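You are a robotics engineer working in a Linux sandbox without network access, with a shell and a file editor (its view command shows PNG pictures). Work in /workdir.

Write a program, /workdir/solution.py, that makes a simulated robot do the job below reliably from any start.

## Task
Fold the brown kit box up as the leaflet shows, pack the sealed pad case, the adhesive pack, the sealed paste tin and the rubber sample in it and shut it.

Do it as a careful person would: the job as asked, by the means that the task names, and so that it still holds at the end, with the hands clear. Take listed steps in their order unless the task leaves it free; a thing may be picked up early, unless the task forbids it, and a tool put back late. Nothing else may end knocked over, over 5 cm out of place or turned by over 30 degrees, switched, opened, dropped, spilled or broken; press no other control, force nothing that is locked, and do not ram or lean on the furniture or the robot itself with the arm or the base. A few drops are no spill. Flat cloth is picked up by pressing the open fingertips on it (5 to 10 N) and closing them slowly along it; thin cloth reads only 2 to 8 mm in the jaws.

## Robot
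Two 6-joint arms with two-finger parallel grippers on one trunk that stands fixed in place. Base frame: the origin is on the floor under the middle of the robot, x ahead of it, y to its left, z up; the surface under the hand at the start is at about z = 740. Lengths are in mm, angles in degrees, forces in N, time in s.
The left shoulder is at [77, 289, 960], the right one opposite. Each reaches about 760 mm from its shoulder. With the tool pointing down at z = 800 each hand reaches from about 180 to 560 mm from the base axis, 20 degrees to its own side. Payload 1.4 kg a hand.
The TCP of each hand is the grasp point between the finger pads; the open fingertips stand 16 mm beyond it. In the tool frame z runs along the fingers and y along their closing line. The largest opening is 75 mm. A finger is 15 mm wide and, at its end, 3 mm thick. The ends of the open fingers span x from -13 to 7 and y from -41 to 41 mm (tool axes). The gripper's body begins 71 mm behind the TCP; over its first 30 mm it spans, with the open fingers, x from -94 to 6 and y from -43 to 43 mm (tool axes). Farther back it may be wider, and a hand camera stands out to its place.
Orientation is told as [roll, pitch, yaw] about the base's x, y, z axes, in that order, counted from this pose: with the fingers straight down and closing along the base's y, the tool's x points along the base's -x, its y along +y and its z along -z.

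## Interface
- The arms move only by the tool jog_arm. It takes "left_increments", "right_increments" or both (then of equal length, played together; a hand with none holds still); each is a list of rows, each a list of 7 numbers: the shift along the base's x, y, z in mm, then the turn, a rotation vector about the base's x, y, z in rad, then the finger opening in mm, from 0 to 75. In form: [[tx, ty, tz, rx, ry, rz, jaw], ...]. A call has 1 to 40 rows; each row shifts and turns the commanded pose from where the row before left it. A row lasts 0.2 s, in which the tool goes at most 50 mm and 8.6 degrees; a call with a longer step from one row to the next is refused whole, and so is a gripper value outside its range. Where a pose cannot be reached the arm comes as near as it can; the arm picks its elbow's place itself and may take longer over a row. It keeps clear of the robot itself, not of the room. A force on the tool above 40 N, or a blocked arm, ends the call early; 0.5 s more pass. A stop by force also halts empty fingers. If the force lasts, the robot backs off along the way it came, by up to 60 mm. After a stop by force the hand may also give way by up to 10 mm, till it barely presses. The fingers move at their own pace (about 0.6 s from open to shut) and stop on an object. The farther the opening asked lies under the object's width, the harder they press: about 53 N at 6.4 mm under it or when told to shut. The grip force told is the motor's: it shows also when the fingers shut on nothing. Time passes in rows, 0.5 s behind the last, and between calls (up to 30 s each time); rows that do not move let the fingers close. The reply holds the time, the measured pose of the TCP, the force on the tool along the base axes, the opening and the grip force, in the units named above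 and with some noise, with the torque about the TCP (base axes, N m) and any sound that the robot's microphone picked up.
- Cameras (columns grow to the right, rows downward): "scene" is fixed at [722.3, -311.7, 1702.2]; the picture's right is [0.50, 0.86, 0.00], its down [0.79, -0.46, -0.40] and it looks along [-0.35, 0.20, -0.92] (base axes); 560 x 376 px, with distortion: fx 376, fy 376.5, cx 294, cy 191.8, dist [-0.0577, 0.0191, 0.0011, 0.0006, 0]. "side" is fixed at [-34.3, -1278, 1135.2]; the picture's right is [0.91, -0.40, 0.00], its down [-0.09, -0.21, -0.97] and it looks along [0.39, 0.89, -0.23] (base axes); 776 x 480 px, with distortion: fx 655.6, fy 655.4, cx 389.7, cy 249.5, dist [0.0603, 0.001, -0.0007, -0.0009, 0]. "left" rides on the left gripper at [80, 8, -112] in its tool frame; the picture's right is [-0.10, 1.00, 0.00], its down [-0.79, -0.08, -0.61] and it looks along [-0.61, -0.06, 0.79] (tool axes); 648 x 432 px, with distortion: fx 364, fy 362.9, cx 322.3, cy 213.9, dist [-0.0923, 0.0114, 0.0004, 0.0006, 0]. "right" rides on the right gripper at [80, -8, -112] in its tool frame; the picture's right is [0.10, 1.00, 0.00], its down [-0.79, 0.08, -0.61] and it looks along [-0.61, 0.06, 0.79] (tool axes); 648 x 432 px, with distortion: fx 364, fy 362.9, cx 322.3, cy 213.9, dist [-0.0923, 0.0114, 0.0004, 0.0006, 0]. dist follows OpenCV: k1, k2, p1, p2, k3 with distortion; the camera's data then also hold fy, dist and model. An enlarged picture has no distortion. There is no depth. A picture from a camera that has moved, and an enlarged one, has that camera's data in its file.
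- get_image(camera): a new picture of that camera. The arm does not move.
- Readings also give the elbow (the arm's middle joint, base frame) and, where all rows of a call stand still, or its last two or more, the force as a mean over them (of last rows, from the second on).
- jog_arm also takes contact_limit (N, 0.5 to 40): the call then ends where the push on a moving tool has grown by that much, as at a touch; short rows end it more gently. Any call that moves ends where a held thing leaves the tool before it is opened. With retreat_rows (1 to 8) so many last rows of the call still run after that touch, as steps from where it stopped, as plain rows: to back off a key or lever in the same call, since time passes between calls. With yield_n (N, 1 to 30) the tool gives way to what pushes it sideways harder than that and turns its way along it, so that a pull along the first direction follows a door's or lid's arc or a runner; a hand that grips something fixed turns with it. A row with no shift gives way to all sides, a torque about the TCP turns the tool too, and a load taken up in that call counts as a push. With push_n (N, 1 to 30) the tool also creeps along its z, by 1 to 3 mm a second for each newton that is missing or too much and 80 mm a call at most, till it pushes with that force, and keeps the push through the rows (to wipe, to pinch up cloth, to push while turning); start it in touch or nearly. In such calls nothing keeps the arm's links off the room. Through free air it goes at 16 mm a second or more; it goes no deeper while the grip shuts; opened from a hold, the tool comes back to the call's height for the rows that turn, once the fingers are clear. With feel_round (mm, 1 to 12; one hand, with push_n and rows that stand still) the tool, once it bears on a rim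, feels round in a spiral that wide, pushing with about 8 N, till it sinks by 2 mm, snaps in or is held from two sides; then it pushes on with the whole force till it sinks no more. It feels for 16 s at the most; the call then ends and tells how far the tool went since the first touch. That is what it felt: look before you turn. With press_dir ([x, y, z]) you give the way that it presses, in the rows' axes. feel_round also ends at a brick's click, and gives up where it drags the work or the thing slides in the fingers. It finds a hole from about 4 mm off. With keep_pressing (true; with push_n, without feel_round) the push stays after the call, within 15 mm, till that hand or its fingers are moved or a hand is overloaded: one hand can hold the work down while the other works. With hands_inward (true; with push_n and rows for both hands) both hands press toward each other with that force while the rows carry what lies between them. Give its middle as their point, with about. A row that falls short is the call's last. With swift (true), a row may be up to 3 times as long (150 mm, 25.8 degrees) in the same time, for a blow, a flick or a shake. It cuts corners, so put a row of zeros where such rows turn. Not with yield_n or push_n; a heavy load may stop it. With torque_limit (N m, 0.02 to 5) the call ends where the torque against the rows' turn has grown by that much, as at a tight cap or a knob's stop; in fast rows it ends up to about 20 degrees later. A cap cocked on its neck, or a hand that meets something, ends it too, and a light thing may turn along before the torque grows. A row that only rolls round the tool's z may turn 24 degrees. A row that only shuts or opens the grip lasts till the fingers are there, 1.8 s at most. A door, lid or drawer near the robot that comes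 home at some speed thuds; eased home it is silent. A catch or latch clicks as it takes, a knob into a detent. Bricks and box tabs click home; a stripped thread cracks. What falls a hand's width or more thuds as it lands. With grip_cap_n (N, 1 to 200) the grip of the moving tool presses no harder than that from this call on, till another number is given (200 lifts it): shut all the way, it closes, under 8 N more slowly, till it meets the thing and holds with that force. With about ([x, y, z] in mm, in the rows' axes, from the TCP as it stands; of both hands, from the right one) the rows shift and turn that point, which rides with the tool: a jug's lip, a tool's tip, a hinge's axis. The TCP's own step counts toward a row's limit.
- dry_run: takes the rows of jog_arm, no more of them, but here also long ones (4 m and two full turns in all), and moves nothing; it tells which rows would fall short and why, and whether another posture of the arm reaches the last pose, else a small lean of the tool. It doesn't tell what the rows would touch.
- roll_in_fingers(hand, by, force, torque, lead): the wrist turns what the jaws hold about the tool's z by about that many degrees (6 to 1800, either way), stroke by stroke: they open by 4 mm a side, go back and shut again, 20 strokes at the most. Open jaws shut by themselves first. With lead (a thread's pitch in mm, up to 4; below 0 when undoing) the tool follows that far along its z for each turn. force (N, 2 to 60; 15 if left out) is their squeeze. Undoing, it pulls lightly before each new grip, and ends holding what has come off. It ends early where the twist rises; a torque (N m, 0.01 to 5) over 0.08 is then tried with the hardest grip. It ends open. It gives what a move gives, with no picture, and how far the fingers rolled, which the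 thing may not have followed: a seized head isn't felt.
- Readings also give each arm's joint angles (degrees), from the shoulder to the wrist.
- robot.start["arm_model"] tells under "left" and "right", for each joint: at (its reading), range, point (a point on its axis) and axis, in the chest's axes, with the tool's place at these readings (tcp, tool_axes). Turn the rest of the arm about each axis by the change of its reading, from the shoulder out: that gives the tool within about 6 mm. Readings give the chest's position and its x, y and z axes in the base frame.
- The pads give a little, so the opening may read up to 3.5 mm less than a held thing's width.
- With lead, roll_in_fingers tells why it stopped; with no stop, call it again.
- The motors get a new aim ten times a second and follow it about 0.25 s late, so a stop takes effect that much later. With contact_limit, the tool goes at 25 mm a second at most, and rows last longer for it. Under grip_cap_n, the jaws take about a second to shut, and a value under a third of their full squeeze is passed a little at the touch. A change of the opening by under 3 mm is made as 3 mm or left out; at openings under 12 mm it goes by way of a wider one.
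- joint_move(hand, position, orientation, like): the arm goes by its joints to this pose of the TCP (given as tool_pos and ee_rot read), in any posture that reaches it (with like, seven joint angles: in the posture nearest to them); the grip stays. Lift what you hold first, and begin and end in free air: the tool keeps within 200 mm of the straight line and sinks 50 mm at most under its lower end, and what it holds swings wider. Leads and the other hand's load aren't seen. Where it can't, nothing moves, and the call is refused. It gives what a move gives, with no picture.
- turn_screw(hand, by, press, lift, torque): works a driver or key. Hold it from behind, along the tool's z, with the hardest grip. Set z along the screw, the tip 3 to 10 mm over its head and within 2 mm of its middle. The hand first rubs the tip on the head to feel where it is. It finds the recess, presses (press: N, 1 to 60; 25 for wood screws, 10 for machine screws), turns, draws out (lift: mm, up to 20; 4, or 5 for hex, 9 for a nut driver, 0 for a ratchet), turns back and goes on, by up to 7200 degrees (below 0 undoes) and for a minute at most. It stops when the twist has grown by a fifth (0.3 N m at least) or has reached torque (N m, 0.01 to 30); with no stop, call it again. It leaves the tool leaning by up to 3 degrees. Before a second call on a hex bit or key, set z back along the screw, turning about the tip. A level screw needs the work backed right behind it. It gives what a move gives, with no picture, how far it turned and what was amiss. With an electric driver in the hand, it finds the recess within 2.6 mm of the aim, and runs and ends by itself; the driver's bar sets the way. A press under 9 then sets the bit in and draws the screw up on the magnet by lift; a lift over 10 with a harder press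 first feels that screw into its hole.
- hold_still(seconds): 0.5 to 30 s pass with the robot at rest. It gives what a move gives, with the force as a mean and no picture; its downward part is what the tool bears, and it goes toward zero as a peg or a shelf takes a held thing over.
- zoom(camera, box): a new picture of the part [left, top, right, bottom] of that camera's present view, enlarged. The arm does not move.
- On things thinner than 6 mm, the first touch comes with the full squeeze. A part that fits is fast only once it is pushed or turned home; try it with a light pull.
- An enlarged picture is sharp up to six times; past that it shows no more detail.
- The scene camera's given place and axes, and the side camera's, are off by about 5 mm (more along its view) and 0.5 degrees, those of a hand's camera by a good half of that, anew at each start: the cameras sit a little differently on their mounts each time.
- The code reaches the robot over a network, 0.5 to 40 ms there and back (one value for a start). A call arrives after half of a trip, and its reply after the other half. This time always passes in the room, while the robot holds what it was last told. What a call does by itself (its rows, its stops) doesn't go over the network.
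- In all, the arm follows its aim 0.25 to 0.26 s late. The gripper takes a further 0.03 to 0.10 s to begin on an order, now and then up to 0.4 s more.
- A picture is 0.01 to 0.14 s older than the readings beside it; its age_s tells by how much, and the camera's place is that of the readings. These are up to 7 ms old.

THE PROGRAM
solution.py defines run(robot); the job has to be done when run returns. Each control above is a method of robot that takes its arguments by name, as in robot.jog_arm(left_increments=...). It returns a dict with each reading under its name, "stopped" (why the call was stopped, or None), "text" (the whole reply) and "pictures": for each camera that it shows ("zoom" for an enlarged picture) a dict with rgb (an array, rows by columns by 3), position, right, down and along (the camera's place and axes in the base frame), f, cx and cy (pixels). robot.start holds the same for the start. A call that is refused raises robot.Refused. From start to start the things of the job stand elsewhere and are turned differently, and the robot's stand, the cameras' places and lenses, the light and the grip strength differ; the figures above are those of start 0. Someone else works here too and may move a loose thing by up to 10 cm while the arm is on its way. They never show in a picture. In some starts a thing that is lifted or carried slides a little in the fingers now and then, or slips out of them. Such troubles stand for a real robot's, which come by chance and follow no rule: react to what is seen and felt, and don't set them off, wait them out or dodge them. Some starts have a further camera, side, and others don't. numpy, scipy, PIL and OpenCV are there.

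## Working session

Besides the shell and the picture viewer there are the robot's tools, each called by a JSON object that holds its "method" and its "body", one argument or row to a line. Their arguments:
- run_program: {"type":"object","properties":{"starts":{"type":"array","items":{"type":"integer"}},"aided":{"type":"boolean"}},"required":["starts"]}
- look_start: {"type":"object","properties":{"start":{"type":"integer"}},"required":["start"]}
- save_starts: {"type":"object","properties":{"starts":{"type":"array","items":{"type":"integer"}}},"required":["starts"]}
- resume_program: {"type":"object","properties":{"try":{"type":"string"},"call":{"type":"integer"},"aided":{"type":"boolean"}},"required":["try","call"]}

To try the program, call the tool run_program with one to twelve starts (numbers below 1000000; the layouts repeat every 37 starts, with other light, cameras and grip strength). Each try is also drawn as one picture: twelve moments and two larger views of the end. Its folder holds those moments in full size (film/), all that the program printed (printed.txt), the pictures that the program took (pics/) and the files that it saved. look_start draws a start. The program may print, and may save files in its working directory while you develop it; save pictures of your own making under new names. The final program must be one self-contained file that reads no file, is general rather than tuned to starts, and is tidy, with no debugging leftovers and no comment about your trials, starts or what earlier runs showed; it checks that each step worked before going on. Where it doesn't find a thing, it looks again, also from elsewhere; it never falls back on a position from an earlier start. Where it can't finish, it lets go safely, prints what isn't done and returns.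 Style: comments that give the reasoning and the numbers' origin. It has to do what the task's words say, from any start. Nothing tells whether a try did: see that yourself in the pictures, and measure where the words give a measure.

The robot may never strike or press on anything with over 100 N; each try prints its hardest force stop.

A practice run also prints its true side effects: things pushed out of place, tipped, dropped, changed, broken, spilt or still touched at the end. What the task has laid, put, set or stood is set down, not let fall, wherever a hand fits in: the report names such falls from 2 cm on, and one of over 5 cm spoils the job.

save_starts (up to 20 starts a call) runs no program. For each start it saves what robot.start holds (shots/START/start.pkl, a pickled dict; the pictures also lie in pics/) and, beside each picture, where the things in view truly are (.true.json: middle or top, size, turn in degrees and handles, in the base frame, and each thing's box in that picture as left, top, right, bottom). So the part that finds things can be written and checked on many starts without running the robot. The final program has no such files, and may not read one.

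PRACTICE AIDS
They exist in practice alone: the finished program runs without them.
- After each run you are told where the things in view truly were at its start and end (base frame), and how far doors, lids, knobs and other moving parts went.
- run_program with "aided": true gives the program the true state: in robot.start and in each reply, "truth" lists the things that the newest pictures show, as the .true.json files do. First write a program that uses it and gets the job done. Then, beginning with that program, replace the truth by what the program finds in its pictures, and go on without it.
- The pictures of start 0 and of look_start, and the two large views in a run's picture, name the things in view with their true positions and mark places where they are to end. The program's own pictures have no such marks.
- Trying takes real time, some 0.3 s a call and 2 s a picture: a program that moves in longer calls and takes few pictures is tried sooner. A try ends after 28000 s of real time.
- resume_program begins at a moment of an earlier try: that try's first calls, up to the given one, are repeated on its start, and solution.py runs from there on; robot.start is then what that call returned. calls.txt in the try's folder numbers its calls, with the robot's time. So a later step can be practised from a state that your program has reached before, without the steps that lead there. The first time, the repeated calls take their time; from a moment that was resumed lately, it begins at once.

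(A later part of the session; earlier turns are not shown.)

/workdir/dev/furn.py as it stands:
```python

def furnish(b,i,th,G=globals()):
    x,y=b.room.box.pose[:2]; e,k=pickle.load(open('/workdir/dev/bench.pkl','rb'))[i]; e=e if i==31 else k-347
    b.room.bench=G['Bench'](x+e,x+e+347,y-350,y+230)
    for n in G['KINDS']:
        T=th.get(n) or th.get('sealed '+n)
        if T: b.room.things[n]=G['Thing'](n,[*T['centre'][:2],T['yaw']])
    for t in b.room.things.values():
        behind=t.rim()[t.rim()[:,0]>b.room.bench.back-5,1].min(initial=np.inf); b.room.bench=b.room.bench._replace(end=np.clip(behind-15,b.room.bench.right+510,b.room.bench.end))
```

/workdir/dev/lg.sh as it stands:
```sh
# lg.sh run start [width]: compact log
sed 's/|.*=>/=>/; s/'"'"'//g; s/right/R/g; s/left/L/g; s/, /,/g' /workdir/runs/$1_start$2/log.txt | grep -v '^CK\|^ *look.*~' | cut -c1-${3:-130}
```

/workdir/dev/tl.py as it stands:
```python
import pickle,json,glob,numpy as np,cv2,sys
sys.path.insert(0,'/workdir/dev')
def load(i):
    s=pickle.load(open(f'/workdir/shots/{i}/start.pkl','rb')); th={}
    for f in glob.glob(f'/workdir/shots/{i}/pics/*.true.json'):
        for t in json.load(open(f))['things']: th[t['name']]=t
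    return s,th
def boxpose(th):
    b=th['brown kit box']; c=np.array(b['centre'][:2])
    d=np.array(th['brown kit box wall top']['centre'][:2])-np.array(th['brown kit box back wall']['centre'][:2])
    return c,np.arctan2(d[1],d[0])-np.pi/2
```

```bash
cd /workdir; cat dev/dbg2.py dev/f1.py; ls runs/101_start37; cat dev/off.py
```

```text
import pickle,base64,time,zlib,sys
np.set_printoptions(precision=1,suppress=True,linewidth=200)
TN={'right side':'near','left side':'far','right front ear':'near front ear','right back ear':'near back ear','left front ear':'far front ear','left back ear':'far back ear',
 'front wall':'front','wall top':'top','inner wall':'inner','back wall':'back','lid':'lid','lid flap':'flap','right lid wing':'near wing','left lid wing':'far wing'}
DBG=dict(trace=None,looks=False)
import builtins,traceback
LOGF=open('log.txt','w')
def print(*a,**k): builtins.print(*a,**k,file=LOGF); LOGF.flush()
def say(*a): print(*a); builtins.print(*a)
class Counted:
    def __init__(s,r,n0): s._r=r; s.n=n0; s.start=r.start; s.Refused=r.Refused; s.T={}; s.note(r.start)
    def note(s,rep):
        s.now={t['name']:t for t in rep.get('truth',[])}; s.T.update(s.now); s.t=rep.get('time_s',getattr(s,'t',0))
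        for k,v in rep.items():
            if 'sound' in k or 'hear' in k or 'micro' in k: print('   SOUND',k,v,s.t)
    def __getattr__(s,k):
        f=getattr(s._r,k)
        def g(**kw):
            s.n+=1; rep=f(**kw); s.note(rep); return rep
        return g
def hinges(b,now=False): return {TN[n[14:]]:t['now'] for n,t in (b.robot.now if now else b.robot.T).items() if 'now' in t and n[14:] in TN}
def short(n): return ''.join(w[0] for w in n.split()) if ' ' in n else n
def ang(b,*names):
    d=hinges(b); return ' '.join('%s=%.0f'%(short(n),d[n]) for n in (names or [n for n in HINGES if abs(d.get(n,0))>1.5]) if n in d)
def errs(b):
    d=hinges(b,True); a=b.room.box.angles.get
    return ' '.join('%s:%.0f/%.0f~%.0f'%(short(n),a(n),d[n],b.belief.doubt(n)) for n in d if abs(a(n)-d[n])>3.5 and abs(a(n)-d[n])>1.5*b.belief.doubt(n))
def ck(b,name):
    pickle.dump(dict(n=b.robot.n,t=b.robot.t,a={h:b.arms[h].__dict__ for h in HANDS},T=b.robot.T,x=b.belief.x,P=b.belief.P,loose=b.belief.loose,clicks=b.clicks,bench=tuple(b.room.bench),extra=getattr(b,'extra',{}),things={k:t.__dict__ for k,t in b.room.things.items()}),open('ck_%s.pkl'%name,'wb')); print('CK',name,b.robot.n,'t%.0f'%b.robot.t)
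def restore(b,st):
    b.arms={}; b.clicks=st.get('clicks',0); b.extra=st['extra']
    for h in HANDS: b.arms[h]=Arm.__new__(Arm); b.arms[h].adrift=False; b.arms[h].__dict__.update(st['a'][h])
    b.room=Room(b.arms); b.belief=Belief(); b.belief.x,b.belief.P=st['x'],st['P']; b.belief.loose=st.get('loose',b.belief.loose); b.room.bench=Bench(*(*st['bench'],st['bench'][2]+580)[:4]); b.believe()
    for k,d in st.get('things',{}).items(): b.room.things[k]=Thing.__new__(Thing); b.room.things[k].__dict__.update(d)
def rig(robot):
    sts=[pickle.loads(zlib.decompress(base64.b64decode(c))) for c in ([CK] if isinstance(CK,str) else CK or [])]
    def off(st):
        if 't' in st and 'time_s' in robot.start: return abs(st['t']-robot.start['time_s'])/3
        pics=robot.start.get('pictures',{})
        return min([norm(np.array(pics[h]['position'])-st['a'][h]['p']-st['a'][h]['R']@MOUNT[h][0]) for h in HANDS if h in pics] or [99]) if 'left_tool_pos' not in robot.start else sum(norm(np.array(robot.start[h+'_tool_pos'])-st['a'][h]['p']+st['a'][h]['R']@TIP) for h in HANDS)
    st=min(sts,key=off) if sts else None
    if len(sts)>1: print('ck off',[round(off(s),1) for s in sts])
    r=Counted(robot,st['n'] if st else 0)
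    if st is None:
        b=Rig(r); b.extra={}; return b
    b=Rig.__new__(Rig); b.robot=r; b.reply=robot.start; r.T={**st['T'],**r.T}; restore(b,st)
    return b
_send,_update,_look=Rig.send,Belief.update,Rig.look
def _s(b,h,*a,**k):
    try: _send(b,h,*a,**k)
    except Stopped as e: print('  !',b.robot.n,sys._getframe(2).f_code.co_name,str(e).replace('stopped in row','r').replace(' hand','')[:75]); raise
    finally:
        t=DBG['trace'] and DBG['trace'](b)
        if t: print('  ',t)
LOG=[]
def _u(bel,pic,*a,**k):
    x,P=bel.x.copy(),bel.P.copy(); f=_update(bel,pic,*a,**k); LOG.append((pic.camera,pic.links,np.packbits(pic.free>0),x,P.astype(np.float32),bel.x.copy(),DBG.get('n'))); return f
_picture=Rig.picture
def _p(b,*a,**k): p=_picture(b,*a,**k); DBG['n']=(p.position,hinges(b,True)); return p
def _l(b,cam,*a,**k):
    f=_look(b,cam,*a,**k); e=errs(b)
    if DBG['looks'] or f is None or e and DBG.get('errs'): print('   look',b.robot.n,cam,'%.2f'%f.share if f else 'FAILED',e)
    return f
def dump(): open('looks.pkl','wb').write(zlib.compress(pickle.dumps(LOG)))
Rig.send,Belief.update,Rig.look,Rig.picture=_s,_u,_l,_p
CAMS={}
def zoom_at(b,cam,P,half):
    if cam not in CAMS: CAMS[cam]=b.robot.get_image(camera=cam)['pictures'][cam]
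    pic=CAMS[cam]; C=(P-pic['position'])@np.stack([pic['right'],pic['down'],pic['along']],1); u,v=pic['f']*C[:2]/C[2]+[pic['cx'],pic['cy']]; w=half*pic['f']/C[2]; a=pic['rgb'].shape[0]/pic['rgb'].shape[1]
    return b.robot.zoom(camera=cam,box=[float(u-w),float(v-w*a),float(u+w),float(v+w*a)])['pictures']['zoom']
def state(b,h,name):
    A=b.arms[h]; p,R=A.pose(); o,ax=b.room.box.crease(name); out,up=cross(UP,ax),UP; e=R[:,1]*np.sign(R[:,1]@out); i=p-e*A.gap/2-o
    return 'r%.0f i%.0f,%.0f gap%.1f g%.0f F%.0f a%.0f'%(atan(e@up,e@out),-i@out,i@up+1.5,A.gap,A.grip,-A.force()[2],hinges(b).get(name,np.nan))
def tipzoom(b,h,out,half=22,both=False):
    A=b.arms[h]; R=A.pose()[1]; s=0 if both else np.sign(R[:,1]@out); place,axes=MOUNT[h]; pic=b.robot.start.get('pictures',{}).get(h) or dict(f=364,cx=322,cy=214)
    C=(np.array([0,s*A.gap/2,-4.])-place)@axes; u,v=pic['f']*C[:2]/C[2]+[pic['cx'],pic['cy']]; w=half*pic['f']/C[2]
    b.robot.zoom(camera=h,box=[float(u-w),float(v-w*2/3),float(u+w),float(v+w*2/3)])

MODE=[0]
def tpose(b):
    t=b.robot.T.get('brown kit box'); return np.r_[t['centre'][:2],wrap(t['yaw']+180)] if t and 'yaw' in t else np.zeros(3)
def logged(f,label,what):
    def g(b,*a):
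        p0=tpose(b); S=[]; mv=b.move
        def move(h,*x,**k):
            try: mv(h,*x,**k)
            finally: A=b.arms[h]; S.append('%.0f/%.0f/%s'%(A.gap,A.grip,what(b,a,p0)))
        b.move=move
        try: return f(b,*a)
        finally: del b.move; print(label(*a),'|',*S,'=>',what(b,a,p0),'d',*np.round(tpose(b)-p0).astype(int),'t%.0f'%b.robot.t)
    return g
def hs(b,*n): d=hinges(b); return ','.join('%.0f'%d.get(k,np.nan) for k in n)
pinch=logged(pinch,lambda n,k,*g:'%s %s %s'%(k.__name__,short(n),g),lambda b,a,p:hs(b,*(('front','top','inner') if a[0]=='top' else a[:1])))
shift=logged(shift,lambda g,grip:'shift %s %s'%(g.round(),grip),lambda b,a,p:hs(b,a[1][0]))
fold_ear=logged(fold_ear,lambda n,g,pin:'ear %s %s %s'%(short(n),g,pin),lambda b,a,p:hs(b,a[0],PANELS[a[0]].parent)+',y%.0f'%(tpose(b)-p)[2])
def truthify(b,*names):
    d=hinges(b)
    for n in names or d: b.belief.folded(n,d[n],1.5)
    b.belief.moved(4); b.believe()
def mv(b,h,ks,*a,**k):
    for _ in range(3):
        try: return b.move(h,ks,*a,**k)
        except Stopped as e:
            print(str(e)[:70])
            if 'held thing' not in str(e): return
def closeview(b,h,P,want,n=1500):
    """pose whose camera sees P from about direction `want` (from P to camera)"""
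    rg=np.random.default_rng(0); arm=b.arms[h]; place,axes=MOUNT[h]; out=[]
    for dx,dy,z,spin,tilt,side in rg.uniform([-150,-200,0,-180,0,0],[150,50,150,180,45,360],(n*4,6)):
        p=P+[dx,dy,z]; R=tool(spin,tilt,side); c=p+R@place; C=(P-c)@(R@axes)
        if C[2]<50 or abs(C[0]/C[2])>.6 or not -.45<C[1]/C[2]<.1: continue
        d=norm(c-P); out.append((d+600*(1-(c-P)@want/d),Key(p,R,75)))
    for s,k in sorted(out,key=lambda o:o[0]):
        if b.room.margin(h,[k],need=15)>15 and b.route(h,k)[0]>8: print('view',round(s)); return k
def hz(b,h,P,half):
    pic=b.picture(h); eye,axes=b.belief.camera(pic); C=(P-eye)@axes; u,v=364*C[:2]/C[2]+[322,214]; w=half*364/C[2]
    b.robot.zoom(camera=h,box=[float(u-w),float(v-w*2/3),float(u+w),float(v+w*2/3)])
def H(b): d=hinges(b); return ','.join('%.1f'%d[k] for k in ('front','top','inner','near','far','near front ear','far front ear'))

def traced(f,what):
    def g(b,*a):
        p0=tpose(b); mv=b.move; print(f.__name__,*[x.name+str(x.pose.round()) if isinstance(x,Thing) else round(x) if isinstance(x,float) else x for x in a],'n%d'%b.robot.n,b.room.box.pose.round(),end='\n    ')
        def move(h,ks,*x,**k):
            try: mv(h,ks,*x,**k)
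            finally: print(h[0]+'%.0f'%b.arms[h].gap,what(b),end=' | ')
        b.move=move
        try: return f(b,*a)
        finally: del b.move; print('=>',what(b),'d',*(tpose(b)-p0).astype(int),'t%.0f'%b.robot.t)
    return g
def LID_(b): return hs(b,'back','lid','flap')
lift_lid=traced(lift_lid,LID_); tuck_lid=traced(tuck_lid,LID_); roll_front=traced(roll_front,lambda b:hs(b,'front','top','inner'))
_carry=traced(carry,lambda b:'')
def tthing(b,n):
    t=b.robot.T.get(n) or b.robot.T.get('sealed '+n); return np.r_[t['centre'],t.get('yaw',0)].round() if t else None
def carry(b,thing,*a):
    t0=tthing(b,thing.name); r=_carry(b,thing,*a); print('    true',t0,'->',tthing(b,thing.name),'hoped',r.pose.round()); return r
_mr=make_room
def make_room(b,planner,*a,**k):
    t=time.process_time()
    try: return _mr(b,planner,*a,**k)
    except Trouble: print('   no room at',b.room.box.pose.round(),b.room.bench,{short(k):round(v) for k,v in b.room.box.angles.items() if v>3}); raise
    finally: t=time.process_time()-t; t>25 and print('   cpu',planner.__name__,round(t))
def run(robot):
    b=rig(robot); DBG['errs']=1; done=b.extra.setdefault('done',0)
    try:
        for i,(what,step) in list(enumerate(STEPS))[done:globals().get('LAST',9)]:
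            trouble=attempt(b,step)
            if trouble: ck(b,'fail'); say('STOP',what,trouble); break
            b.extra['done']=i+1; print('==',what,ang(b),b.room.box.pose.round(),tpose(b).round()); ck(b,str(i+1))
        else:
            clear_hands(b); b.picture('scene'); say('DONE',ang(b))
        zoom_at(b,'scene',b.room.box.point(0,0,30),220)
    except Exception: say(traceback.format_exc()[-900:]); ck(b,'fail')
    dump()
calls.txt
ck_1.pkl
ck_2.pkl
ck_3.pkl
ck_4.pkl
ck_5.pkl
ck_6.pkl
ck_7.pkl
ck_8.pkl
film
film.png
log.txt
looks.pkl
pics
printed.txt
solution.py
import sys,pickle,glob,json,time
for f in sorted(glob.glob('/workdir/src/[0-9]*.py')): exec(compile(open(f).read(),f,'exec'))
np.set_printoptions(precision=1,suppress=True,linewidth=200)
exec(open('/workdir/dev/tl.py').read())
class FR:
    def __init__(s,st): s.start=st
def setpose(a,key):
    q=link_angles(a.hand,key.p,key.R,a.cal)[0]; a.q=a.goal=q; a.aim=q+give(a.hand,q,key.wrench); a.jaw=key.jaw; a.p,a.R=fk(a.hand,q)[:2]; a.sent=(a.p,a.R)
exec(open('/workdir/dev/furn.py').read())
def fake(i):
    s,th=load(i); c,y=boxpose(th); b=Rig(FR(s)); b.room.box=Box([*c,wrap(np.degrees(y))]); furnish(b,i,th)
    for h in HANDS: setpose(b.arms[h],PARK[h])
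    return b
def overlay(bel,pic,fit=None):
    eye,axes=bel.camera(pic); e=visible_edges(bel.box(),eye); q=pic.pixels(e.point,eye,axes)
    im=((np.exp(pic.logs)-12)*(.6+.4*pic.free[...,None])).clip(0,255).astype(np.uint8)[...,::-1].copy()
    for (x,y),w,o in zip(q,e.wide,e.outline): cv2.circle(im,(int(x*8),int(y*8)),9,(0,0,255) if w else (255,0,255) if o else (255,80,0),-1,cv2.LINE_AA,3)
    return im
def sheet(ims,cols,w=480):
    ims=[cv2.resize(a,(w,w*2//3),interpolation=cv2.INTER_AREA) for a in ims]
    while len(ims)%cols: ims.append(ims[0]*0)
    cv2.imwrite('/tmp/m.png',np.vstack([np.hstack(ims[i:i+cols]) for i in range(0,len(ims),cols)]))
import zlib,os
def looks(run):
    d=sorted(glob.glob(f'/workdir/runs/{run}*'))[0]; L=pickle.loads(zlib.decompress(open(d+'/looks.pkl','rb').read())); J=[]
    for f in sorted(glob.glob(d+'/pics/*.json'),key=lambda f:int(os.path.basename(f).split('_')[0])):
        if 'true' in f or 'zoom' in f: continue
        j=json.load(open(f)); J.append((f,j))
    out=[]; k=0
    for cam,links,free,x,P,x1,(pos,truth) in L:
        m=[i for i in range(len(J)) if J[i][0].endswith(cam+'.json') and norm(np.array(J[i][1]['position'])-pos)<.08]
        if not m or cam=='scene': out.append(None); continue
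        i=next((i for i in m if i>k),m[-1]); k=i; f,j=J[i]
        def make(f=f,j=j,cam=cam,links=links,free=free,x=x,P=P):
            j=dict(j,rgb=cv2.imread(f[:-4]+'png')[...,::-1]); p=Picture(cam,j); p.links=links; p.free=np.unpackbits(free)[:p.free.size].reshape(p.free.shape).astype(np.float32)
            b=Belief(); b.x,b.P=x.copy(),P.astype(float); return p,b
        out.append((os.path.basename(f)[:-5],make,truth,x1))
    return [o for o in out if o]
def ckload(run,name):
    st=pickle.load(open(sorted(glob.glob(f'/workdir/runs/{run}*'))[0]+f'/ck_{name}.pkl','rb')); b=Rig.__new__(Rig); b.arms={}
    for h in HANDS: b.arms[h]=Arm.__new__(Arm); b.arms[h].__dict__.update(st['a'][h])
    b.room=Room(b.arms); b.belief=Belief(); b.belief.x,b.belief.P=st['x'],st['P']; b.room.bench=Bench(*(*st['bench'],st['bench'][2]+580)[:4]); b.believe()
    for k,d in st.get('things',{}).items(): b.room.things[k]=Thing.__new__(Thing); b.room.things[k].__dict__.update(d)
    return b
def JT(hand,q):
    p,R,P,A=fk(hand,q); return np.concatenate([cross(A,p-R@TIP-P)/1000,A],-1)
```

```bash
cd /workdir; sh dev/lg.sh 101 37 150 | awk '{print}' | tail -75 | head -50; sed -n 660,690p runs/101_start37/calls.txt | cut -c1-220
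```

```text
Backing off. R hand: stopped in row 3 (R hand): the force on the tool passed its limit at 40 N (the readings are from after the stop); the commanded p
Climb near (R,0,1,28) => 41 d 16 0 -1 t269
Climb near (R,0,-1,28) => 62 d 4 0 0 t309
Climb near (R,0,-1,28) => 68 d 0 -1 0 t341
== raise the side walls near=68 far=85 ffe=-12 fbe=-13 [ 476. -177.    1.] [ 481. -173.    2.]
Lift top (R,-50,1,40) => -0,11,1 d 0 3 0 t363
Lift top (R,-50,1,40) => -0,17,0 d 0 4 -1 t383
ear nbe (R,-1,0) (35,125,0,25,-60) => 93,68,y0 d -1 0 0 t435
ear fbe (R,1,0) (-72,125,0,25,-60) => 83,80,y-5 d -8 -2 -5 t485
ear fbe (R,1,0) (-72,125,0,25,-60) => 92,84,y-1 d -1 0 -1 t533
shift [ 436. -116.  -12.] (near,0,1,0) => 68 d -34 54 -7 t584
   cpu plan_ear 98
ear nfe (L,-1,15) (-72,-170,0,0,0) => 86,69,y1 d -1 1 1 t624
shift [ 353. -147.   10.] (far,50,1,0) => 87 d -82 -36 22 t670
ear ffe (L,1,0) (-72,-230,0,0,0) => 85,87,y0 d 0 0 0 t710
== fold the ears in top=17 near=68 nfe=86 nbe=92 far=87 ffe=85 fbe=92 [ 351. -153.   10.] [ 354. -149.   11.]
shift [ 412. -144.    0.] (far,0,1,0) => 88 d 57 6 -10 t764
   cpu plan_front 38
roll_front (-15,-28) (-50,1,-30) (74,10,10,-90,18) n365 [ 409. -145.    1.]
    r75 0,17,0 | r2 -0,17,0 | r2 -0,17,0 | l0 -0,17,0 | l0 -0,17,0 | l0 -0,21,2 | l0 9,37,10 | l0 28,36,9 | l0 48,33,8 | l15 74,26,4 | l36 86,26,4 | l
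l9 90,88,92 | l13 90,89,90 | l35 90,89,90 | r0 90,89,90 | l35 90,89,90 |    look 413 L 0.97 top:72/89~1 inner:108/90~1
=> 90,89,90 d 4 -6 -4 t860
== roll the front wall over front=90 top=91 inner=88 near=89 nfe=90 nbe=92 far=89 ffe=90 fbe=92 [ 415. -155.   -3.] [ 415. -149.   -3.]
Lift fw (R,0,1,40) => 10 d 1 -1 1 t922
Lift fw (R,0,1,40) => 19 d 1 0 0 t945
Climb fw (R,0,1,59) => 88 d 5 1 0 t972
Lift nw (R,0,-1,40) => 0 d -1 0 0 t994
Lift nw (R,0,-1,40) => 13 d 0 0 0 t1017
Lift nw (R,0,-1,40) => 26 d 0 0 0 t1040
Climb nw (R,0,1,34) => 36 d 12 4 5 t1076
Climb nw (R,0,1,34) => 68 d -3 3 2 t1112
Flatten nw (R,0,1,35) => 99 d 1 1 1 t1148
shift [ 424. -133.    0.] (near,0,1,0) => 90 d -8 9 -5 t1164
Lift flap (R,55,-1,40) => 20 d 0 -1 0 t1190
Climb flap (R,0,-1,2) => 53 d 2 13 1 t1217
== fold the wings and the flap front=90 top=91 inner=88 flap=53 near=90 nfe=90 nbe=92 nw=99 far=89 ffe=90 fbe=92 fw=87 [ 423. -126.    1.] [ 425. -120
lift_lid -15 (-30,84) n627 [ 425. -125.    1.]
    l50 0,-0,53 | l9 0,-0,53 | l9 -2,-0,53 | r0 -2,15,50 | r0 -2,5,48 | l9 40,5,48 | l50 40,5,48 | l50 40,5,48 |    look 644 L 0.78 nw:95/99~1
=> 40,5,48 d 2 1 -1 t1273
== raise the lid front=90 top=89 inner=90 back=40 lid=5 flap=48 near=90 nfe=90 nbe=92 nw=99 far=89 ffe=90 fbe=92 fw=87 [ 426. -125.    1.] [ 427. -119
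shift [407. -81.   1.] (near,0,1,0) => 90 d -23 40 1 t1300
carry pad case[632.  50. -14.] False L 35 46 -26 pad case[ 364. -124.  339.] 339 n665 [403. -83.   2.]
    l74  =>  d -112 -178 36 t1345
    true [630.  55. 749. 165.] -> [ 368. -119.  749.  159.] hoped [ 364. -124.  339.]
carry adhesive pack[535.  94. -13.] False L 25 32 -13 adhesive pack[ 444. -122.  317.] 317 n689 [403. -83.   2.]
    l58  =>  d 0 0 0 t1386
    true [535. 100. 750. -12.] -> [ 444. -111.  750.  -43.] hoped [ 444. -122.  317.]
carry paste tin[350.  82.   6.] False L 15 46 -37 paste tin[442. -53. 272.] 272 n713 [403. -83.   2.]
    =>  d 0 0 0 t1399
    true [ 349.   86.  749. -170.] -> [ 349.   86.  749. -170.] hoped [350.  82.   6.]
660 1299.6 s jog_arm
661 1299.6 s get_image
662 1300.0 s get_image
663 1308.1 s jog_arm
664 1311.7 s jog_arm
665 1311.7 s get_image
666 1316.3 s jog_arm
667 1316.4 s get_image
668 1318.0 s jog_arm
669 1319.7 s jog_arm
670 1320.6 s jog_arm
671 1321.5 s jog_arm
672 1322.6 s jog_arm
673 1323.5 s jog_arm
674 1325.7 s jog_arm
675 1327.6 s jog_arm
676 1332.3 s jog_arm
677 1332.3 s get_image
678 1336.2 s jog_arm
679 1337.2 s jog_arm
680 1338.1 s jog_arm
681 1339.0 s jog_arm
682 1340.0 s jog_arm
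683 1341.7 s jog_arm
684 1343.0 s jog_arm
685 1345.2 s jog_arm
686 1348.2 s jog_arm
687 1348.3 s get_image
688 1352.0 s jog_arm
689 1352.0 s get_image
690 1357.1 s jog_arm
```

```bash
cd /workdir; for d in runs/101_*; do echo $d $(wc -l < $d/calls.txt) $(ls $d/pics/*.png | wc -l) $(stat -c %y $d/ck_1.pkl $d/log.txt $d/calls.txt $d/film.png | cut -c12-19) $(tail -1 $d/calls.txt); done; for s in 54 55 72; do echo "--- $s"; sh dev/lg.sh 101 $s 110 | grep -v '^ *[rl][0-9]\|^ *true' | awk '{printf "%s; ", $0} END{print ""}' | sed 's/  */ /g'; done
```

```text
runs/101_start37 855 150 10:10:37 10:40:52 00:00:00 00:00:00 855 1646.4 s zoom
runs/101_start38 380 91 10:11:05 10:33:44 00:00:00 00:00:00 380 913.7 s zoom
runs/101_start54 744 146 10:10:36 10:45:15 00:00:00 00:00:00 744 1458.4 s zoom
runs/101_start55 736 142 10:10:37 10:38:48 00:00:00 00:00:00 736 1455.6 s zoom
runs/101_start67 1194 280 10:10:34 11:03:54 00:00:00 00:00:00 1194 2132.3 s zoom
runs/101_start72 696 137 10:11:06 10:40:40 00:00:00 00:00:00 696 1485.5 s zoom
--- 54
== find the blank [ 503. -157. -3.] [ 504. -156. -3.]; shift [ 426. -165. -3.] (floor,0,-66,20,0,20,70) => nan d -51 -15 0 t68; shift [ 426. -167. -3.] (floor,0,-66,20,0,20,70) => nan d -16 1 0 t86; Lift far (R,60,1,34) => 13 d 2 0 0 t107; Lift far (R,60,1,34) => 22 d 3 0 0 t127; Climb far (R,60,1,59) => 87 d 5 2 0 t159; shift [ 462. -168. 0.] (far,0,1,20) => 87 d 15 2 3 t175; Lift near (R,0,-1,34) => 12 d 0 0 0 t197; Lift near (R,0,-1,34) => 21 d 0 0 0 t218; Climb near (R,0,-1,28) => 68 d 1 0 0 t252; == raise the side walls near=68 far=86 ffe=-13 fbe=-14 [ 461. -168. -0.] [ 463. -166. 0.]; Lift top (R,-50,1,40) => -0,7,-1 d 0 4 0 t275; Lift top (R,-50,1,40) => -0,7,-1 d 0 0 0 t288; Lift top (R,-50,1,40) => -0,10,-1 d -1 -1 1 t310; Lift top (R,-50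,1,40) => -0,16,0 d 0 3 0 t331; ear nbe (R,-1,0) (35,125,0,25,-60) => 93,68,y-1 d -1 -1 -1 t381; ear fbe (R,1,0) (-72,125,0,25,-60) => 92,87,y0 d 0 0 0 t432; shift [ 451. -106. -12.] (near,0,1,0) => 68 d -9 52 -12 t485; cpu plan_ear 52; ear nfe (L,-1,0) (-35,-170,0,0,0) => 85,68,y1 d -2 1 1 t527; shift [402. -73. 10.] (near,0,1,0) => 68 d -44 30 20 t560; ear ffe (L,1,0) (-72,-230,0,0,0) => 85,88,y0 d 0 0 0 t598; == fold the ears in top=15 near=68 nfe=85 nbe=93 far=88 ffe=85 fbe=92 [404. -79. 9.] [406. -78. 9.]; shift [ 462. -116. 0.] (near,0,1,0) => 68 d 58 -38 -9 t654; cpu plan_front 360; roll_front (-35,-28) (-50,1,-30) (60,0,10,-90,18) n324 [ 464. -116. 0.]; => 0,16,1 d 8 -8 -1 t712; Beginning the step anew: cannot make out the box (front,top,inner); roll_front (-35,-28) (-50,1,-30) (60,0,10,-90,18) n351 [ 473. -124. -1.]; => 90,91,88 d 8 -7 -2 t812; == roll the front wall over front=90 top=91 inner=88 near=89 nfe=90 nbe=93 far=90 ffe=90 fbe=92 [ 479. -133. ; Lift nw (R,0,1,34) => 15 d -1 1 0 t875; Climb nw (R,0,1,28) => 68 d 2 -1 0 t920; shift [ 462. -112. 0.] (near,0,1,0) => 90 d -18 18 3 t960; Flatten nw (R,0,1,30) => 89 d 3 1 1 t998; Lift flap (R,0,-1,40) => 18 d 0 -2 0 t1023; Climb flap (R,0,-1,2) => 53 d -1 12 0 t1050; shift [ 442. -111. 0.] (near,0,1,0) => 90 d -24 -9 -1 t1066; Lift fw (R,-30,1,40) => 15 d 1 -1 1 t1092; Climb fw (R,-30,-1,59) => 88 d 3 -1 0 t1127; == fold the wings and the flap front=90 top=91 inner=88 flap=52 near=90 nfe=90 nbe=93 nw=89 far=89 ffe=90 fbe=; lift_lid -15 (-30,84) n560 [ 445. -116. 0.]; == raise the lid front=90 top=91 inner=89 back=39 lid=6 flap=48 near=90 nfe=90 nbe=93 nw=89 far=90 ffe=90 fbe=; shift [438. -61. 0.] (near,0,1,0) => 90 d -13 52 -1 t1202; carry pad case[579. 103. -9.] False L 25 46 -9 pad case[ 397. -106. 270.] 270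 n594 [437. -66. -0.]; carry adhesive pack[537. 186. 59.] False L 15 32 59 adhesive pack[399. -37. -0.] 0 n623 [439. -67. -0.]; carry paste tin[433. 158. -6.] False L 35 46 -21 paste tin[479. -38. 269.] 269 n647 [439. -66. -1.]; => d 0 0 0 t1300; carry paste tin[432. 159. 9.] True L 35 46 -21 paste tin[479. -37. 270.] 270 n651 [438. -66. -0.]; carry rubber sample[706. 91. 1.] False L 48 40 -18 rubber sample[482. 171. 337.] 337 n679 [439. -66. -0.]; carry rubber sample[483. 172. -1.] False L 35 40 -17 rubber sample[ 479. -108. 315.] 315 n700 [439. -67. -0; == pack the four things front=90 top=90 inner=89 back=39 lid=4 flap=48 near=90 nfe=90 nbe=93 nw=89 far=89 ffe=; tuck_lid -15 -15 n722 [439. -68. -0.]; => 88,95,85 d 1 -1 0 t1454; == shut the lid front=90 top=90 inner=89 back=88 lid=95 flap=85 near=90 nfe=90 nbe=90 nw=89 far=90 ffe=90 fbe=; DONE front=90 top=90 inner=89 back=88 lid=95 flap=85 near=90 nfe=90 nbe=90 nw=89 far=90 ffe=90 fbe=90 fw=88; 
--- 55
== find the blank [349. -95. 9.] [349. -91. 9.]; Lift far (R,0,1,40) => 14 d -3 -1 -1 t74; Climb far (R,0,1,40) => 76 d 3 2 0 t106; shift [ 376. -116. 0.] (far,0,1,0) => 76 d 25 -18 -8 t122; Climb far (R,-60,-1,56) => 86 d 3 1 1 t156; shift [ 390. -108. -12.] (far,50,-1,0) => 86 d 12 4 -13 t173; Lift near (R,60,1,40) => 18 d -2 1 0 t198; Climb near (R,60,1,28) => 67 d -1 -2 0 t232; == raise the side walls near=67 far=86 ffe=-10 fbe=-10 [ 382. -107. -12.] [ 386. -104. -12.]; Lift top (L,-50,1,34) => -0,4,-1 d 1 3 0 t257; Lift top (L,-50,1,34) => -0,10,0 d 1 2 0 t277; Lift top (L,-50,1,34) => -0,14,0 d 0 2 0 t298; ear fbe (R,1,0) (-72,125,0,25,-60) => 92,87,y-1 d 0 0 -1 t346; ear nfe (L,-1,15) (-35,-170,0,0,0) => 86,67,y2 d -4 2 2 t388; ear nbe (R,-1,30) (35,125,0,25,-60) => 92,67,y0 d -2 -2 0 t431; shift [ 357. -104. 0.]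 (far,0,-1,0) => 87 d -26 -2 11 t450; ear ffe (L,1,0) (-35,-170,0,0,0) => 85,87,y0 d 0 -1 0 t488; == fold the ears in top=14 near=67 nfe=86 nbe=92 far=87 ffe=85 fbe=92 [ 358. -102. -0.] [ 356. -100. 0.]; look 264 R FAILED ; shift [ 395. -111. -0.] (far,0,1,0) => 87 d 0 0 0 t538; shift [ 413. -114. 0.] (near,0,1,0) => 67 d 56 -13 0 t590; cpu plan_front 162; roll_front (-55,-15) (-50,1,-30) (74,10,20,-90,18) n279 [ 412. -117. 0.]; Beginning the step anew: cannot make out the box (front,top,inner); roll_front (-55,-15) (-50,1,-30) (74,10,20,-90,18) n306 [ 418. -128. -1.]; => 90,84,95 d 2 -5 -3 t756; == roll the front wall over front=90 top=89 inner=90 near=89 nfe=90 nbe=92 far=89 ffe=90 fbe=92 [ 423. -134. ; Lift nw (R,30,1,40) => 8 d 0 0 0 t817; Lift nw (R,30,1,40) => 24 d -2 0 0 t843; Climb nw (R,30,-1,34) => 72 d 1 -4 0 t876; Flatten nw (R,30,-1,35) => 97 d 0 0 1 t917; shift [ 376. -112. 0.] (near,0,1,0) => 90 d -42 23 3 t937; Lift fw (R,-30,1,40) => 9 d 1 -1 0 t964; Lift fw (R,-30,1,40) => 25 d 0 0 0 t986; Climb fw (R,-30,1,46) => 80 d 7 -2 0 t1017; Climb fw (R,-30,1,52) => 85 d 6 -2 0 t1048; shift [396. -56. -0.] (near,0,1,0) => 90 d 5 58 0 t1068; Lift flap (R,0,-1,40) => 14 d 0 -2 0 t1094; Backing off. the flap panel was not caught; Climb flap (R,0,-1,2) => 28 d -6 20 1 t1115; Climb flap (R,0,-1,2) => 52 d -1 7 0 t1150; Climb fw (R,0,-1,56) => 88 d 1 -2 1 t1183; == fold the wings and the flap front=90 top=89 inner=90 flap=52 near=90 nfe=90 nbe=92 nw=96 far=89 ffe=90 fbe=; lift_lid -15 (-30,84) n597 [390. -37. 2.]; == raise the lid front=90 top=88 inner=92 back=39 lid=2 flap=52 near=89 nfe=90 nbe=92 nw=96 far=89 ffe=90 fbe=; carry pad case[488. 116. -9.] False L 15 46 -9 pad case[435. -73. 272.] 272 n617 [393. -35. 2.]; carry adhesive pack[504. 226. 123.] False L 15 32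 -57 adhesive pack[353. -76. 182.] 2 n645 [392. -35. 2.]; carry paste tin[291. 158. -4.] False L 15 46 -62 paste tin[431. -5. 272.] 272 n669 [392. -35. 2.]; carry rubber sample[358. 262. 0.] False L 15 40 -7 rubber sample[351. -7. 317.] 317 n689 [391. -35. 2.]; == pack the four things front=90 top=88 inner=92 back=39 lid=2 flap=52 near=89 nfe=90 nbe=92 nw=96 far=89 ffe=; tuck_lid -15 -15 n714 [391. -36. 2.]; => 88,94,86 d 1 -1 0 t1451; == shut the lid front=90 top=87 inner=92 back=88 lid=94 flap=86 near=90 nfe=90 nbe=90 nw=96 far=90 ffe=90 fbe=; DONE front=90 top=87 inner=92 back=88 lid=94 flap=86 near=90 nfe=90 nbe=90 nw=96 far=90 ffe=90 fbe=90 fw=88; 
--- 72
== find the blank [ 449. -201. -19.] [ 452. -202. -18.]; Lift far (R,60,1,40) => 7 d -3 0 -1 t73; Lift far (R,60,1,40) => 22 d -2 0 -1 t97; Climb far (R,0,-1,59) => 87 d 5 4 1 t132; Lift near (R,0,1,40) => 15 d -2 1 0 t155; Climb near (R,-60,1,40) => 75 d -3 -2 0 t187; == raise the side walls near=75 far=86 ffe=-12 fbe=-12 [ 438. -197. -19.] [ 447. -199. -19.]; Lift top (R,-50,1,40) => -0,9,-1 d 1 2 0 t209; Lift top (R,-50,1,40) => -0,10,3 d 0 1 0 t232; ear fbe (R,1,0) (-72,125,0,25,-60) => 92,87,y0 d 0 0 0 t283; ear nbe (R,-1,0) (-35,125,0,25,-60) => 93,75,y-1 d -1 -1 -1 t334; cpu plan_ear 58; ear nfe (R,-1,0) None => 84,76,y0 d -2 1 0 t391; shift [ 451. -212. 0.] (near,0,1,0) => 76 d 9 -20 21 t423; ! 207 move R: r 5 (R): the force on the tool passed its limit at 40 N (the rea; Backing off. R hand: stopped in row 5 (R hand): the force on the tool passed its limit at 40 N (the readings a; ! 209 move R: r 5 (R): the force on the tool passed its limit at 40 N (the rea; ! 211 move R: r 6 (R): the force on the tool passed its limit at 40 N (the rea; ! 213 move R: r 5 (R): the force on the tool passed its limit at 40 N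 (the rea; ear ffe (R,1,15) (-35,125,45,55,-35) => -12,86,y0 d 0 0 0 t468; ! 228 move R: r 5 (R): the force on the tool passed its limit at 40 N (the rea; Backing off. R hand: stopped in row 5 (R hand): the force on the tool passed its limit at 40 N (the readings a; ! 230 move R: r 5 (R): the force on the tool passed its limit at 40 N (the rea; ! 232 move R: r 5 (R): the force on the tool passed its limit at 40 N (the rea; ! 234 move R: r 7 (R): the force on the tool passed its limit at 40 N (the rea; ear ffe (R,1,15) (-35,125,45,55,-35) => -12,86,y0 d 0 0 0 t511; shift [ 431. -212. -0.] (near,0,1,0) => 75 d 0 0 0 t551; cpu plan_ear 36; ear ffe (R,1,15) (-35,125,45,55,-35) => 84,87,y0 d 1 -1 0 t608; == fold the ears in top=10 inner=3 near=75 nfe=84 nbe=93 far=87 ffe=84 fbe=92 [ 451. -212. 0.] [ 455. -217.; shift [ 453. -171. -12.] (near,0,1,0) => 76 d 1 40 -13 t655; cpu plan_front 139; roll_front (-35,-15) (-50,1,-30) (74,10,10,-90,18) n277 [ 451. -175. -12.]; => 90,95,85 d -2 -8 -1 t750; == roll the front wall over front=90 top=94 inner=85 near=90 nfe=90 nbe=93 far=90 ffe=90 fbe=92 [ 450. -186. ; Lift fw (R,-30,1,40) => 11 d -1 0 0 t806; Lift fw (R,0,1,40) => 23 d 0 0 0 t828; Climb fw (R,-30,-1,56) => 86 d 2 0 1 t862; Lift nw (R,30,1,40) => 17 d -1 0 0 t884; Climb nw (R,0,1,40) => 75 d -6 3 1 t917; Flatten nw (R,30,1,40) => 96 d 3 1 1 t954; shift [ 441. -147. 0.] (near,0,1,0) => 90 d -6 29 10 t971; Lift flap (R,55,-1,40) => 17 d -1 -1 1 t995; Climb flap (R,0,-1,2) => 52 d -3 17 0 t1023; == fold the wings and the flap front=90 top=94 inner=85 flap=52 near=90 nfe=90 nbe=93 nw=96 far=90 ffe=90 fbe=; lift_lid -15 (-30,84) n476 [ 437. -134. 1.]; == raise the lid front=90 top=92 inner=87 back=40 lid=3 flap=47 near=90 nfe=90 nbe=93 nw=96 far=90 ffe=90 fbe=; shift [ 388. -147.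 1.] (near,0,1,0) => 91 d -61 -16 1 t1110; shift [ 388. -146. 2.] (near,0,1,0) => 90 d 3 2 1 t1136; cpu plan_cells 25; carry pad case[394. 119. -15.] False L 25 46 -15 pad case[ 351. -192. 273.] 273 n524 [ 389. -150. 3.]; shift [ 370. -148. 3.] (far,0,1,0) => 89 d -17 1 0 t1213; carry adhesive pack[576. 32. 64.] False R 35 32 64 adhesive pack[ 410. -118. 93.] 93 n577 [ 371. -149. ; shift [ 370. -148. 0.] (far,0,1,0) => 89 d -2 0 -3 t1312; carry paste tin[361. 16. 1.] False R 15 46 46 paste tin[ 410. -188. 90.] 90 n616 [ 370. -148. 0.]; => d 0 0 0 t1331; carry paste tin[359. 15. -22.] True R 15 46 47 paste tin[ 410. -189. 90.] 90 n627 [ 370. -149. 0.]; carry rubber sample[545. 103. 0.] False L 15 40 -22 rubber sample[ 330. -121. 293.] 293 n653 [ 370. -150. ; == pack the four things front=90 top=92 inner=87 back=38 lid=3 flap=47 near=90 nfe=90 nbe=93 nw=96 far=89 ffe=; tuck_lid -15 -15 n674 [ 369. -149. 0.]; => 88,95,85 d 2 0 0 t1482; == shut the lid front=90 top=92 inner=88 back=88 lid=95 flap=85 near=90 nfe=90 nbe=90 nw=95 far=90 ffe=90 fbe=; DONE front=90 top=92 inner=88 back=88 lid=95 flap=85 near=90 nfe=90 nbe=90 nw=95 far=90 ffe=90 fbe=90 fw=88; 
```

```bash
cd /workdir; for s in 54 55 38; do grep -A12 '^roll_front' runs/101_start$s/log.txt | cut -c1-420 | head -14; echo; done; grep -B2 -A8 '! 207' runs/101_start72/log.txt | cut -c1-260 | head -12; cat runs/101_start72/printed.txt | head -20
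```

```text
roll_front (-35, -28) (-50, 1, -30) (60, 0, 10, -90, 18) n324 [ 464. -116.    0.]
    r75 0,15,0 | r2 -0,15,0 | r2 -0,15,0 | l0 -0,15,0 | l0 -0,15,0 |   ! 334 move left: r 7 (left): the force on the tool passed its limit at 40 N (the readi
l0 0,16,1 | Backing off. left hand: stopped in row 7 (left hand): the force on the tool passed its limit at 40 N (the readings are from after the stop); the commanded pose is now the measured one
l0 0,16,1 | l0 0,16,1 | r75 0,16,1 | r75 0,16,1 |    look 343 left 0.68 inner:36/1~16 near:82/68~9 ffe:89/85~2
   look 345 left 1.00 ffe:88/85~1
=> 0,16,1 d 8 -8 -1 t712
Beginning the step anew: cannot make out the box (front, top, inner)
roll_front (-35, -28) (-50, 1, -30) (60, 0, 10, -90, 18) n351 [ 473. -124.   -1.]
    r75 0,16,1 | r2 -0,16,1 | r2 -0,16,1 | l0 -0,16,1 | l0 -0,16,1 | l0 -0,21,3 | l0 6,38,12 | l0 27,35,9 | l0 50,31,7 | l15 79,25,4 | l36 89,25,4 | l39 90,40,9 | l33 90,87,10 | l51 90,82,7 | l45 90,98,15 | l35 90,98,36 | l35 90,98,48 | l25 90,98,60 | l25 90,98,60 | l13 89,71,102 | l9 90,71,109 | r2 90,71,109 | r75 90,73,107 | r75 90,73,107 | r0 90,73,107 | r0 90,73,107 | r0 90,74,106 |    SOUND heard click, click 79
l10 90,91,89 | l13 90,91,88 | l35 90,91,88 | r0 90,91,88 | l35 90,91,88 |    look 396 left 0.92 near:86/89~1 nfe:83/90~2 top:72/91~1 inner:108/88~1
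=> 90,91,88 d 8 -7 -2 t812
   look 400 right 0.93 top:72/91~1 nfe:82/90~1 inner:107/88~1
   look 410 left 0.91 top:72/91~1 nfe:84/90~2 inner:107/88~1
== roll the front wall over front=90 top=91 inner=88 near=89 nfe=90 nbe=93 far=90 ffe=90 fbe=92 [ 479. -133.   -3.] [ 480. -132.   -3.]

roll_front (-55, -15) (-50, 1, -30) (74, 10, 20, -90, 18) n279 [ 412. -117.    0.]
    r75 0,14,0 | r2 -0,14,0 | r2 -0,14,0 | l0 -0,14,0 | l0 -0,14,0 |   ! 289 move left: r 7 (left): the force on the tool passed its limit at 40 N (the readi
l0 0,16,2 | Backing off. left hand: stopped in row 7 (left hand): the force on the tool passed its limit at 40 N (the readings are from after the stop); the commanded pose is now the measured one
l0 0,15,2 | l0 1,15,1 | r75 1,15,1 | r75 1,15,1 | => 1,15,1 d 6 -11 -1 t652
Beginning the step anew: cannot make out the box (front, top, inner)
roll_front (-55, -15) (-50, 1, -30) (74, 10, 20, -90, 18) n306 [ 418. -128.   -1.]
    r75 1,15,1 | r2 0,15,1 | r2 0,15,1 | l0 0,14,1 | l0 0,14,1 | l0 -0,15,1 | l0 10,33,11 | l0 29,28,7 | l0 52,25,6 | l16 80,21,3 | l36 90,21,3 | l39 91,40,9 | l33 90,66,11 | l50 90,70,13 | l50 90,71,14 | l50 90,72,14 | l48 90,73,45 | l35 89,74,70 | l25 88,74,87 | l24 89,75,88 | l15 90,68,106 | l9 90,70,110 | r2 90,70,110 | r75 90,71,109 | r75 90,72,109 | r0 90,72,109 |    look 338 right 0.95 top:78/72~2
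r0 90,72,109 | r0 90,72,109 |    SOUND heard click, click 739.9
l10 90,84,97 | l13 90,84,95 | l35 90,84,95 | r0 90,84,95 | l35 90,84,95 |    look 352 left 0.95 nfe:84/90~1 top:79/84~2 inner:108/95~1
=> 90,84,95 d 2 -5 -3 t756
   look 356 right 0.94 top:79/84~2 inner:108/95~1 nfe:84/90~1
   look 366 left 0.88 top:79/89~2 inner:108/90~1 nfe:84/90~1
== roll the front wall over front=90 top=89 inner=90 near=89 nfe=90 nbe=92 far=89 ffe=90 fbe=92 [ 423. -134.   -3.] [ 420. -129.   -4.]
CK 4 366 t789

roll_front (-55, -28) (-50, 1, -30) (74, 0, 20, -90, 18) n269 [ 468. -196.   -0.]
    r75 0,14,0 | r2 -0,14,0 | r2 -0,14,0 | l0 -0,14,0 | l0 -0,14,0 |   ! 279 move left: r 7 (left): the force on the tool passed its limit at 40 N (the readi
l0 1,17,2 | Backing off. left hand: stopped in row 7 (left hand): the force on the tool passed its limit at 40 N (the readings are from after the stop); the commanded pose is now the measured one
l0 1,17,2 | l0 1,15,1 | r75 1,15,1 | r75 1,15,1 | => 1,15,1 d 6 -6 0 t635
Beginning the step anew: cannot make out the box (front, top, inner)
roll_front (-55, -28) (-50, 1, -30) (74, 0, 20, -90, 18) n296 [ 476. -201.   -1.]
    r75 1,15,1 | r2 0,15,1 | r2 0,15,1 | l0 0,15,1 | l0 -0,15,1 |   ! 306 move left: r 7 (left): the force on the tool passed its limit at 40 N (the readi
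l0 1,17,2 | Backing off. left hand: stopped in row 7 (left hand): the force on the tool passed its limit at 40 N (the readings are from after the stop); the commanded pose is now the measured one
l0 1,17,2 | l0 0,15,1 | r75 0,15,1 | r75 0,15,1 |    look 315 left 0.78 front:43/0~8 top:81/15~16 inner:103/1~15
   look 318 left FAILED front:43/0~8 top:81/15~16 inner:103/1~15
   look 320 left 0.68 inner:103/1~14 top:83/15~14 front:79/0~1
   look 322 left 0.69 inner:99/1~16 top:85/15~15 front:84/0~1
=> 0,15,1 d 7 -5 -1 t708
Beginning the step anew: cannot make out the box (front, top, inner)

shift [ 451. -212.    0.] ('near', 0, 1, 0) | 75/0/76 2/53/90 2/53/90 2/53/90 2/53/90 75/0/76 75/0/76 => 76 d 9 -20 21 t423
   look 206 right 0.69 near:70/76~2
  ! 207 move right: r 5 (right): the force on the tool passed its limit at 40 N (the rea
Backing off. right hand: stopped in row 5 (right hand): the force on the tool passed its limit at 40 N (the readings are from after the stop); the commanded pose is now the measured one
  ! 209 move right: r 5 (right): the force on the tool passed its limit at 40 N (the rea
  ! 211 move right: r 6 (right): the force on the tool passed its limit at 40 N (the rea
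  ! 213 move right: r 5 (right): the force on the tool passed its limit at 40 N (the rea
   look 220 right 0.96 near:71/75~2 nbe:97/93~2
ear ffe ('right', 1, 15) (-35, 125, 45, 55, -35) | 0/41/-12,86,y0 0/40/-12,86,y0 50/0/-12,86,y0 75/0/-12,86,y0 75/0/-12,86,y0 75/0/-12,86,y0 75/0/-12,86,y0 75/0/-12,86,y0 75/0/-12,86,y0 0/41/-12,86,y0 0/41/-12,86,y0 => -12,86,y0 d 0 0 0 t468
   look 223 left 0.92 near:71/75~2 nbe:97/93~2
   look 227 right 0.65 nfe:78/84~2 near:68/75~2 nbe:102/93~5
DONE front=90 top=92 inner=88 back=88 lid=95 flap=85 near=90 nfe=90 nbe=90 nw=95 far=90 ffe=90 fbe=90 fw=88
```

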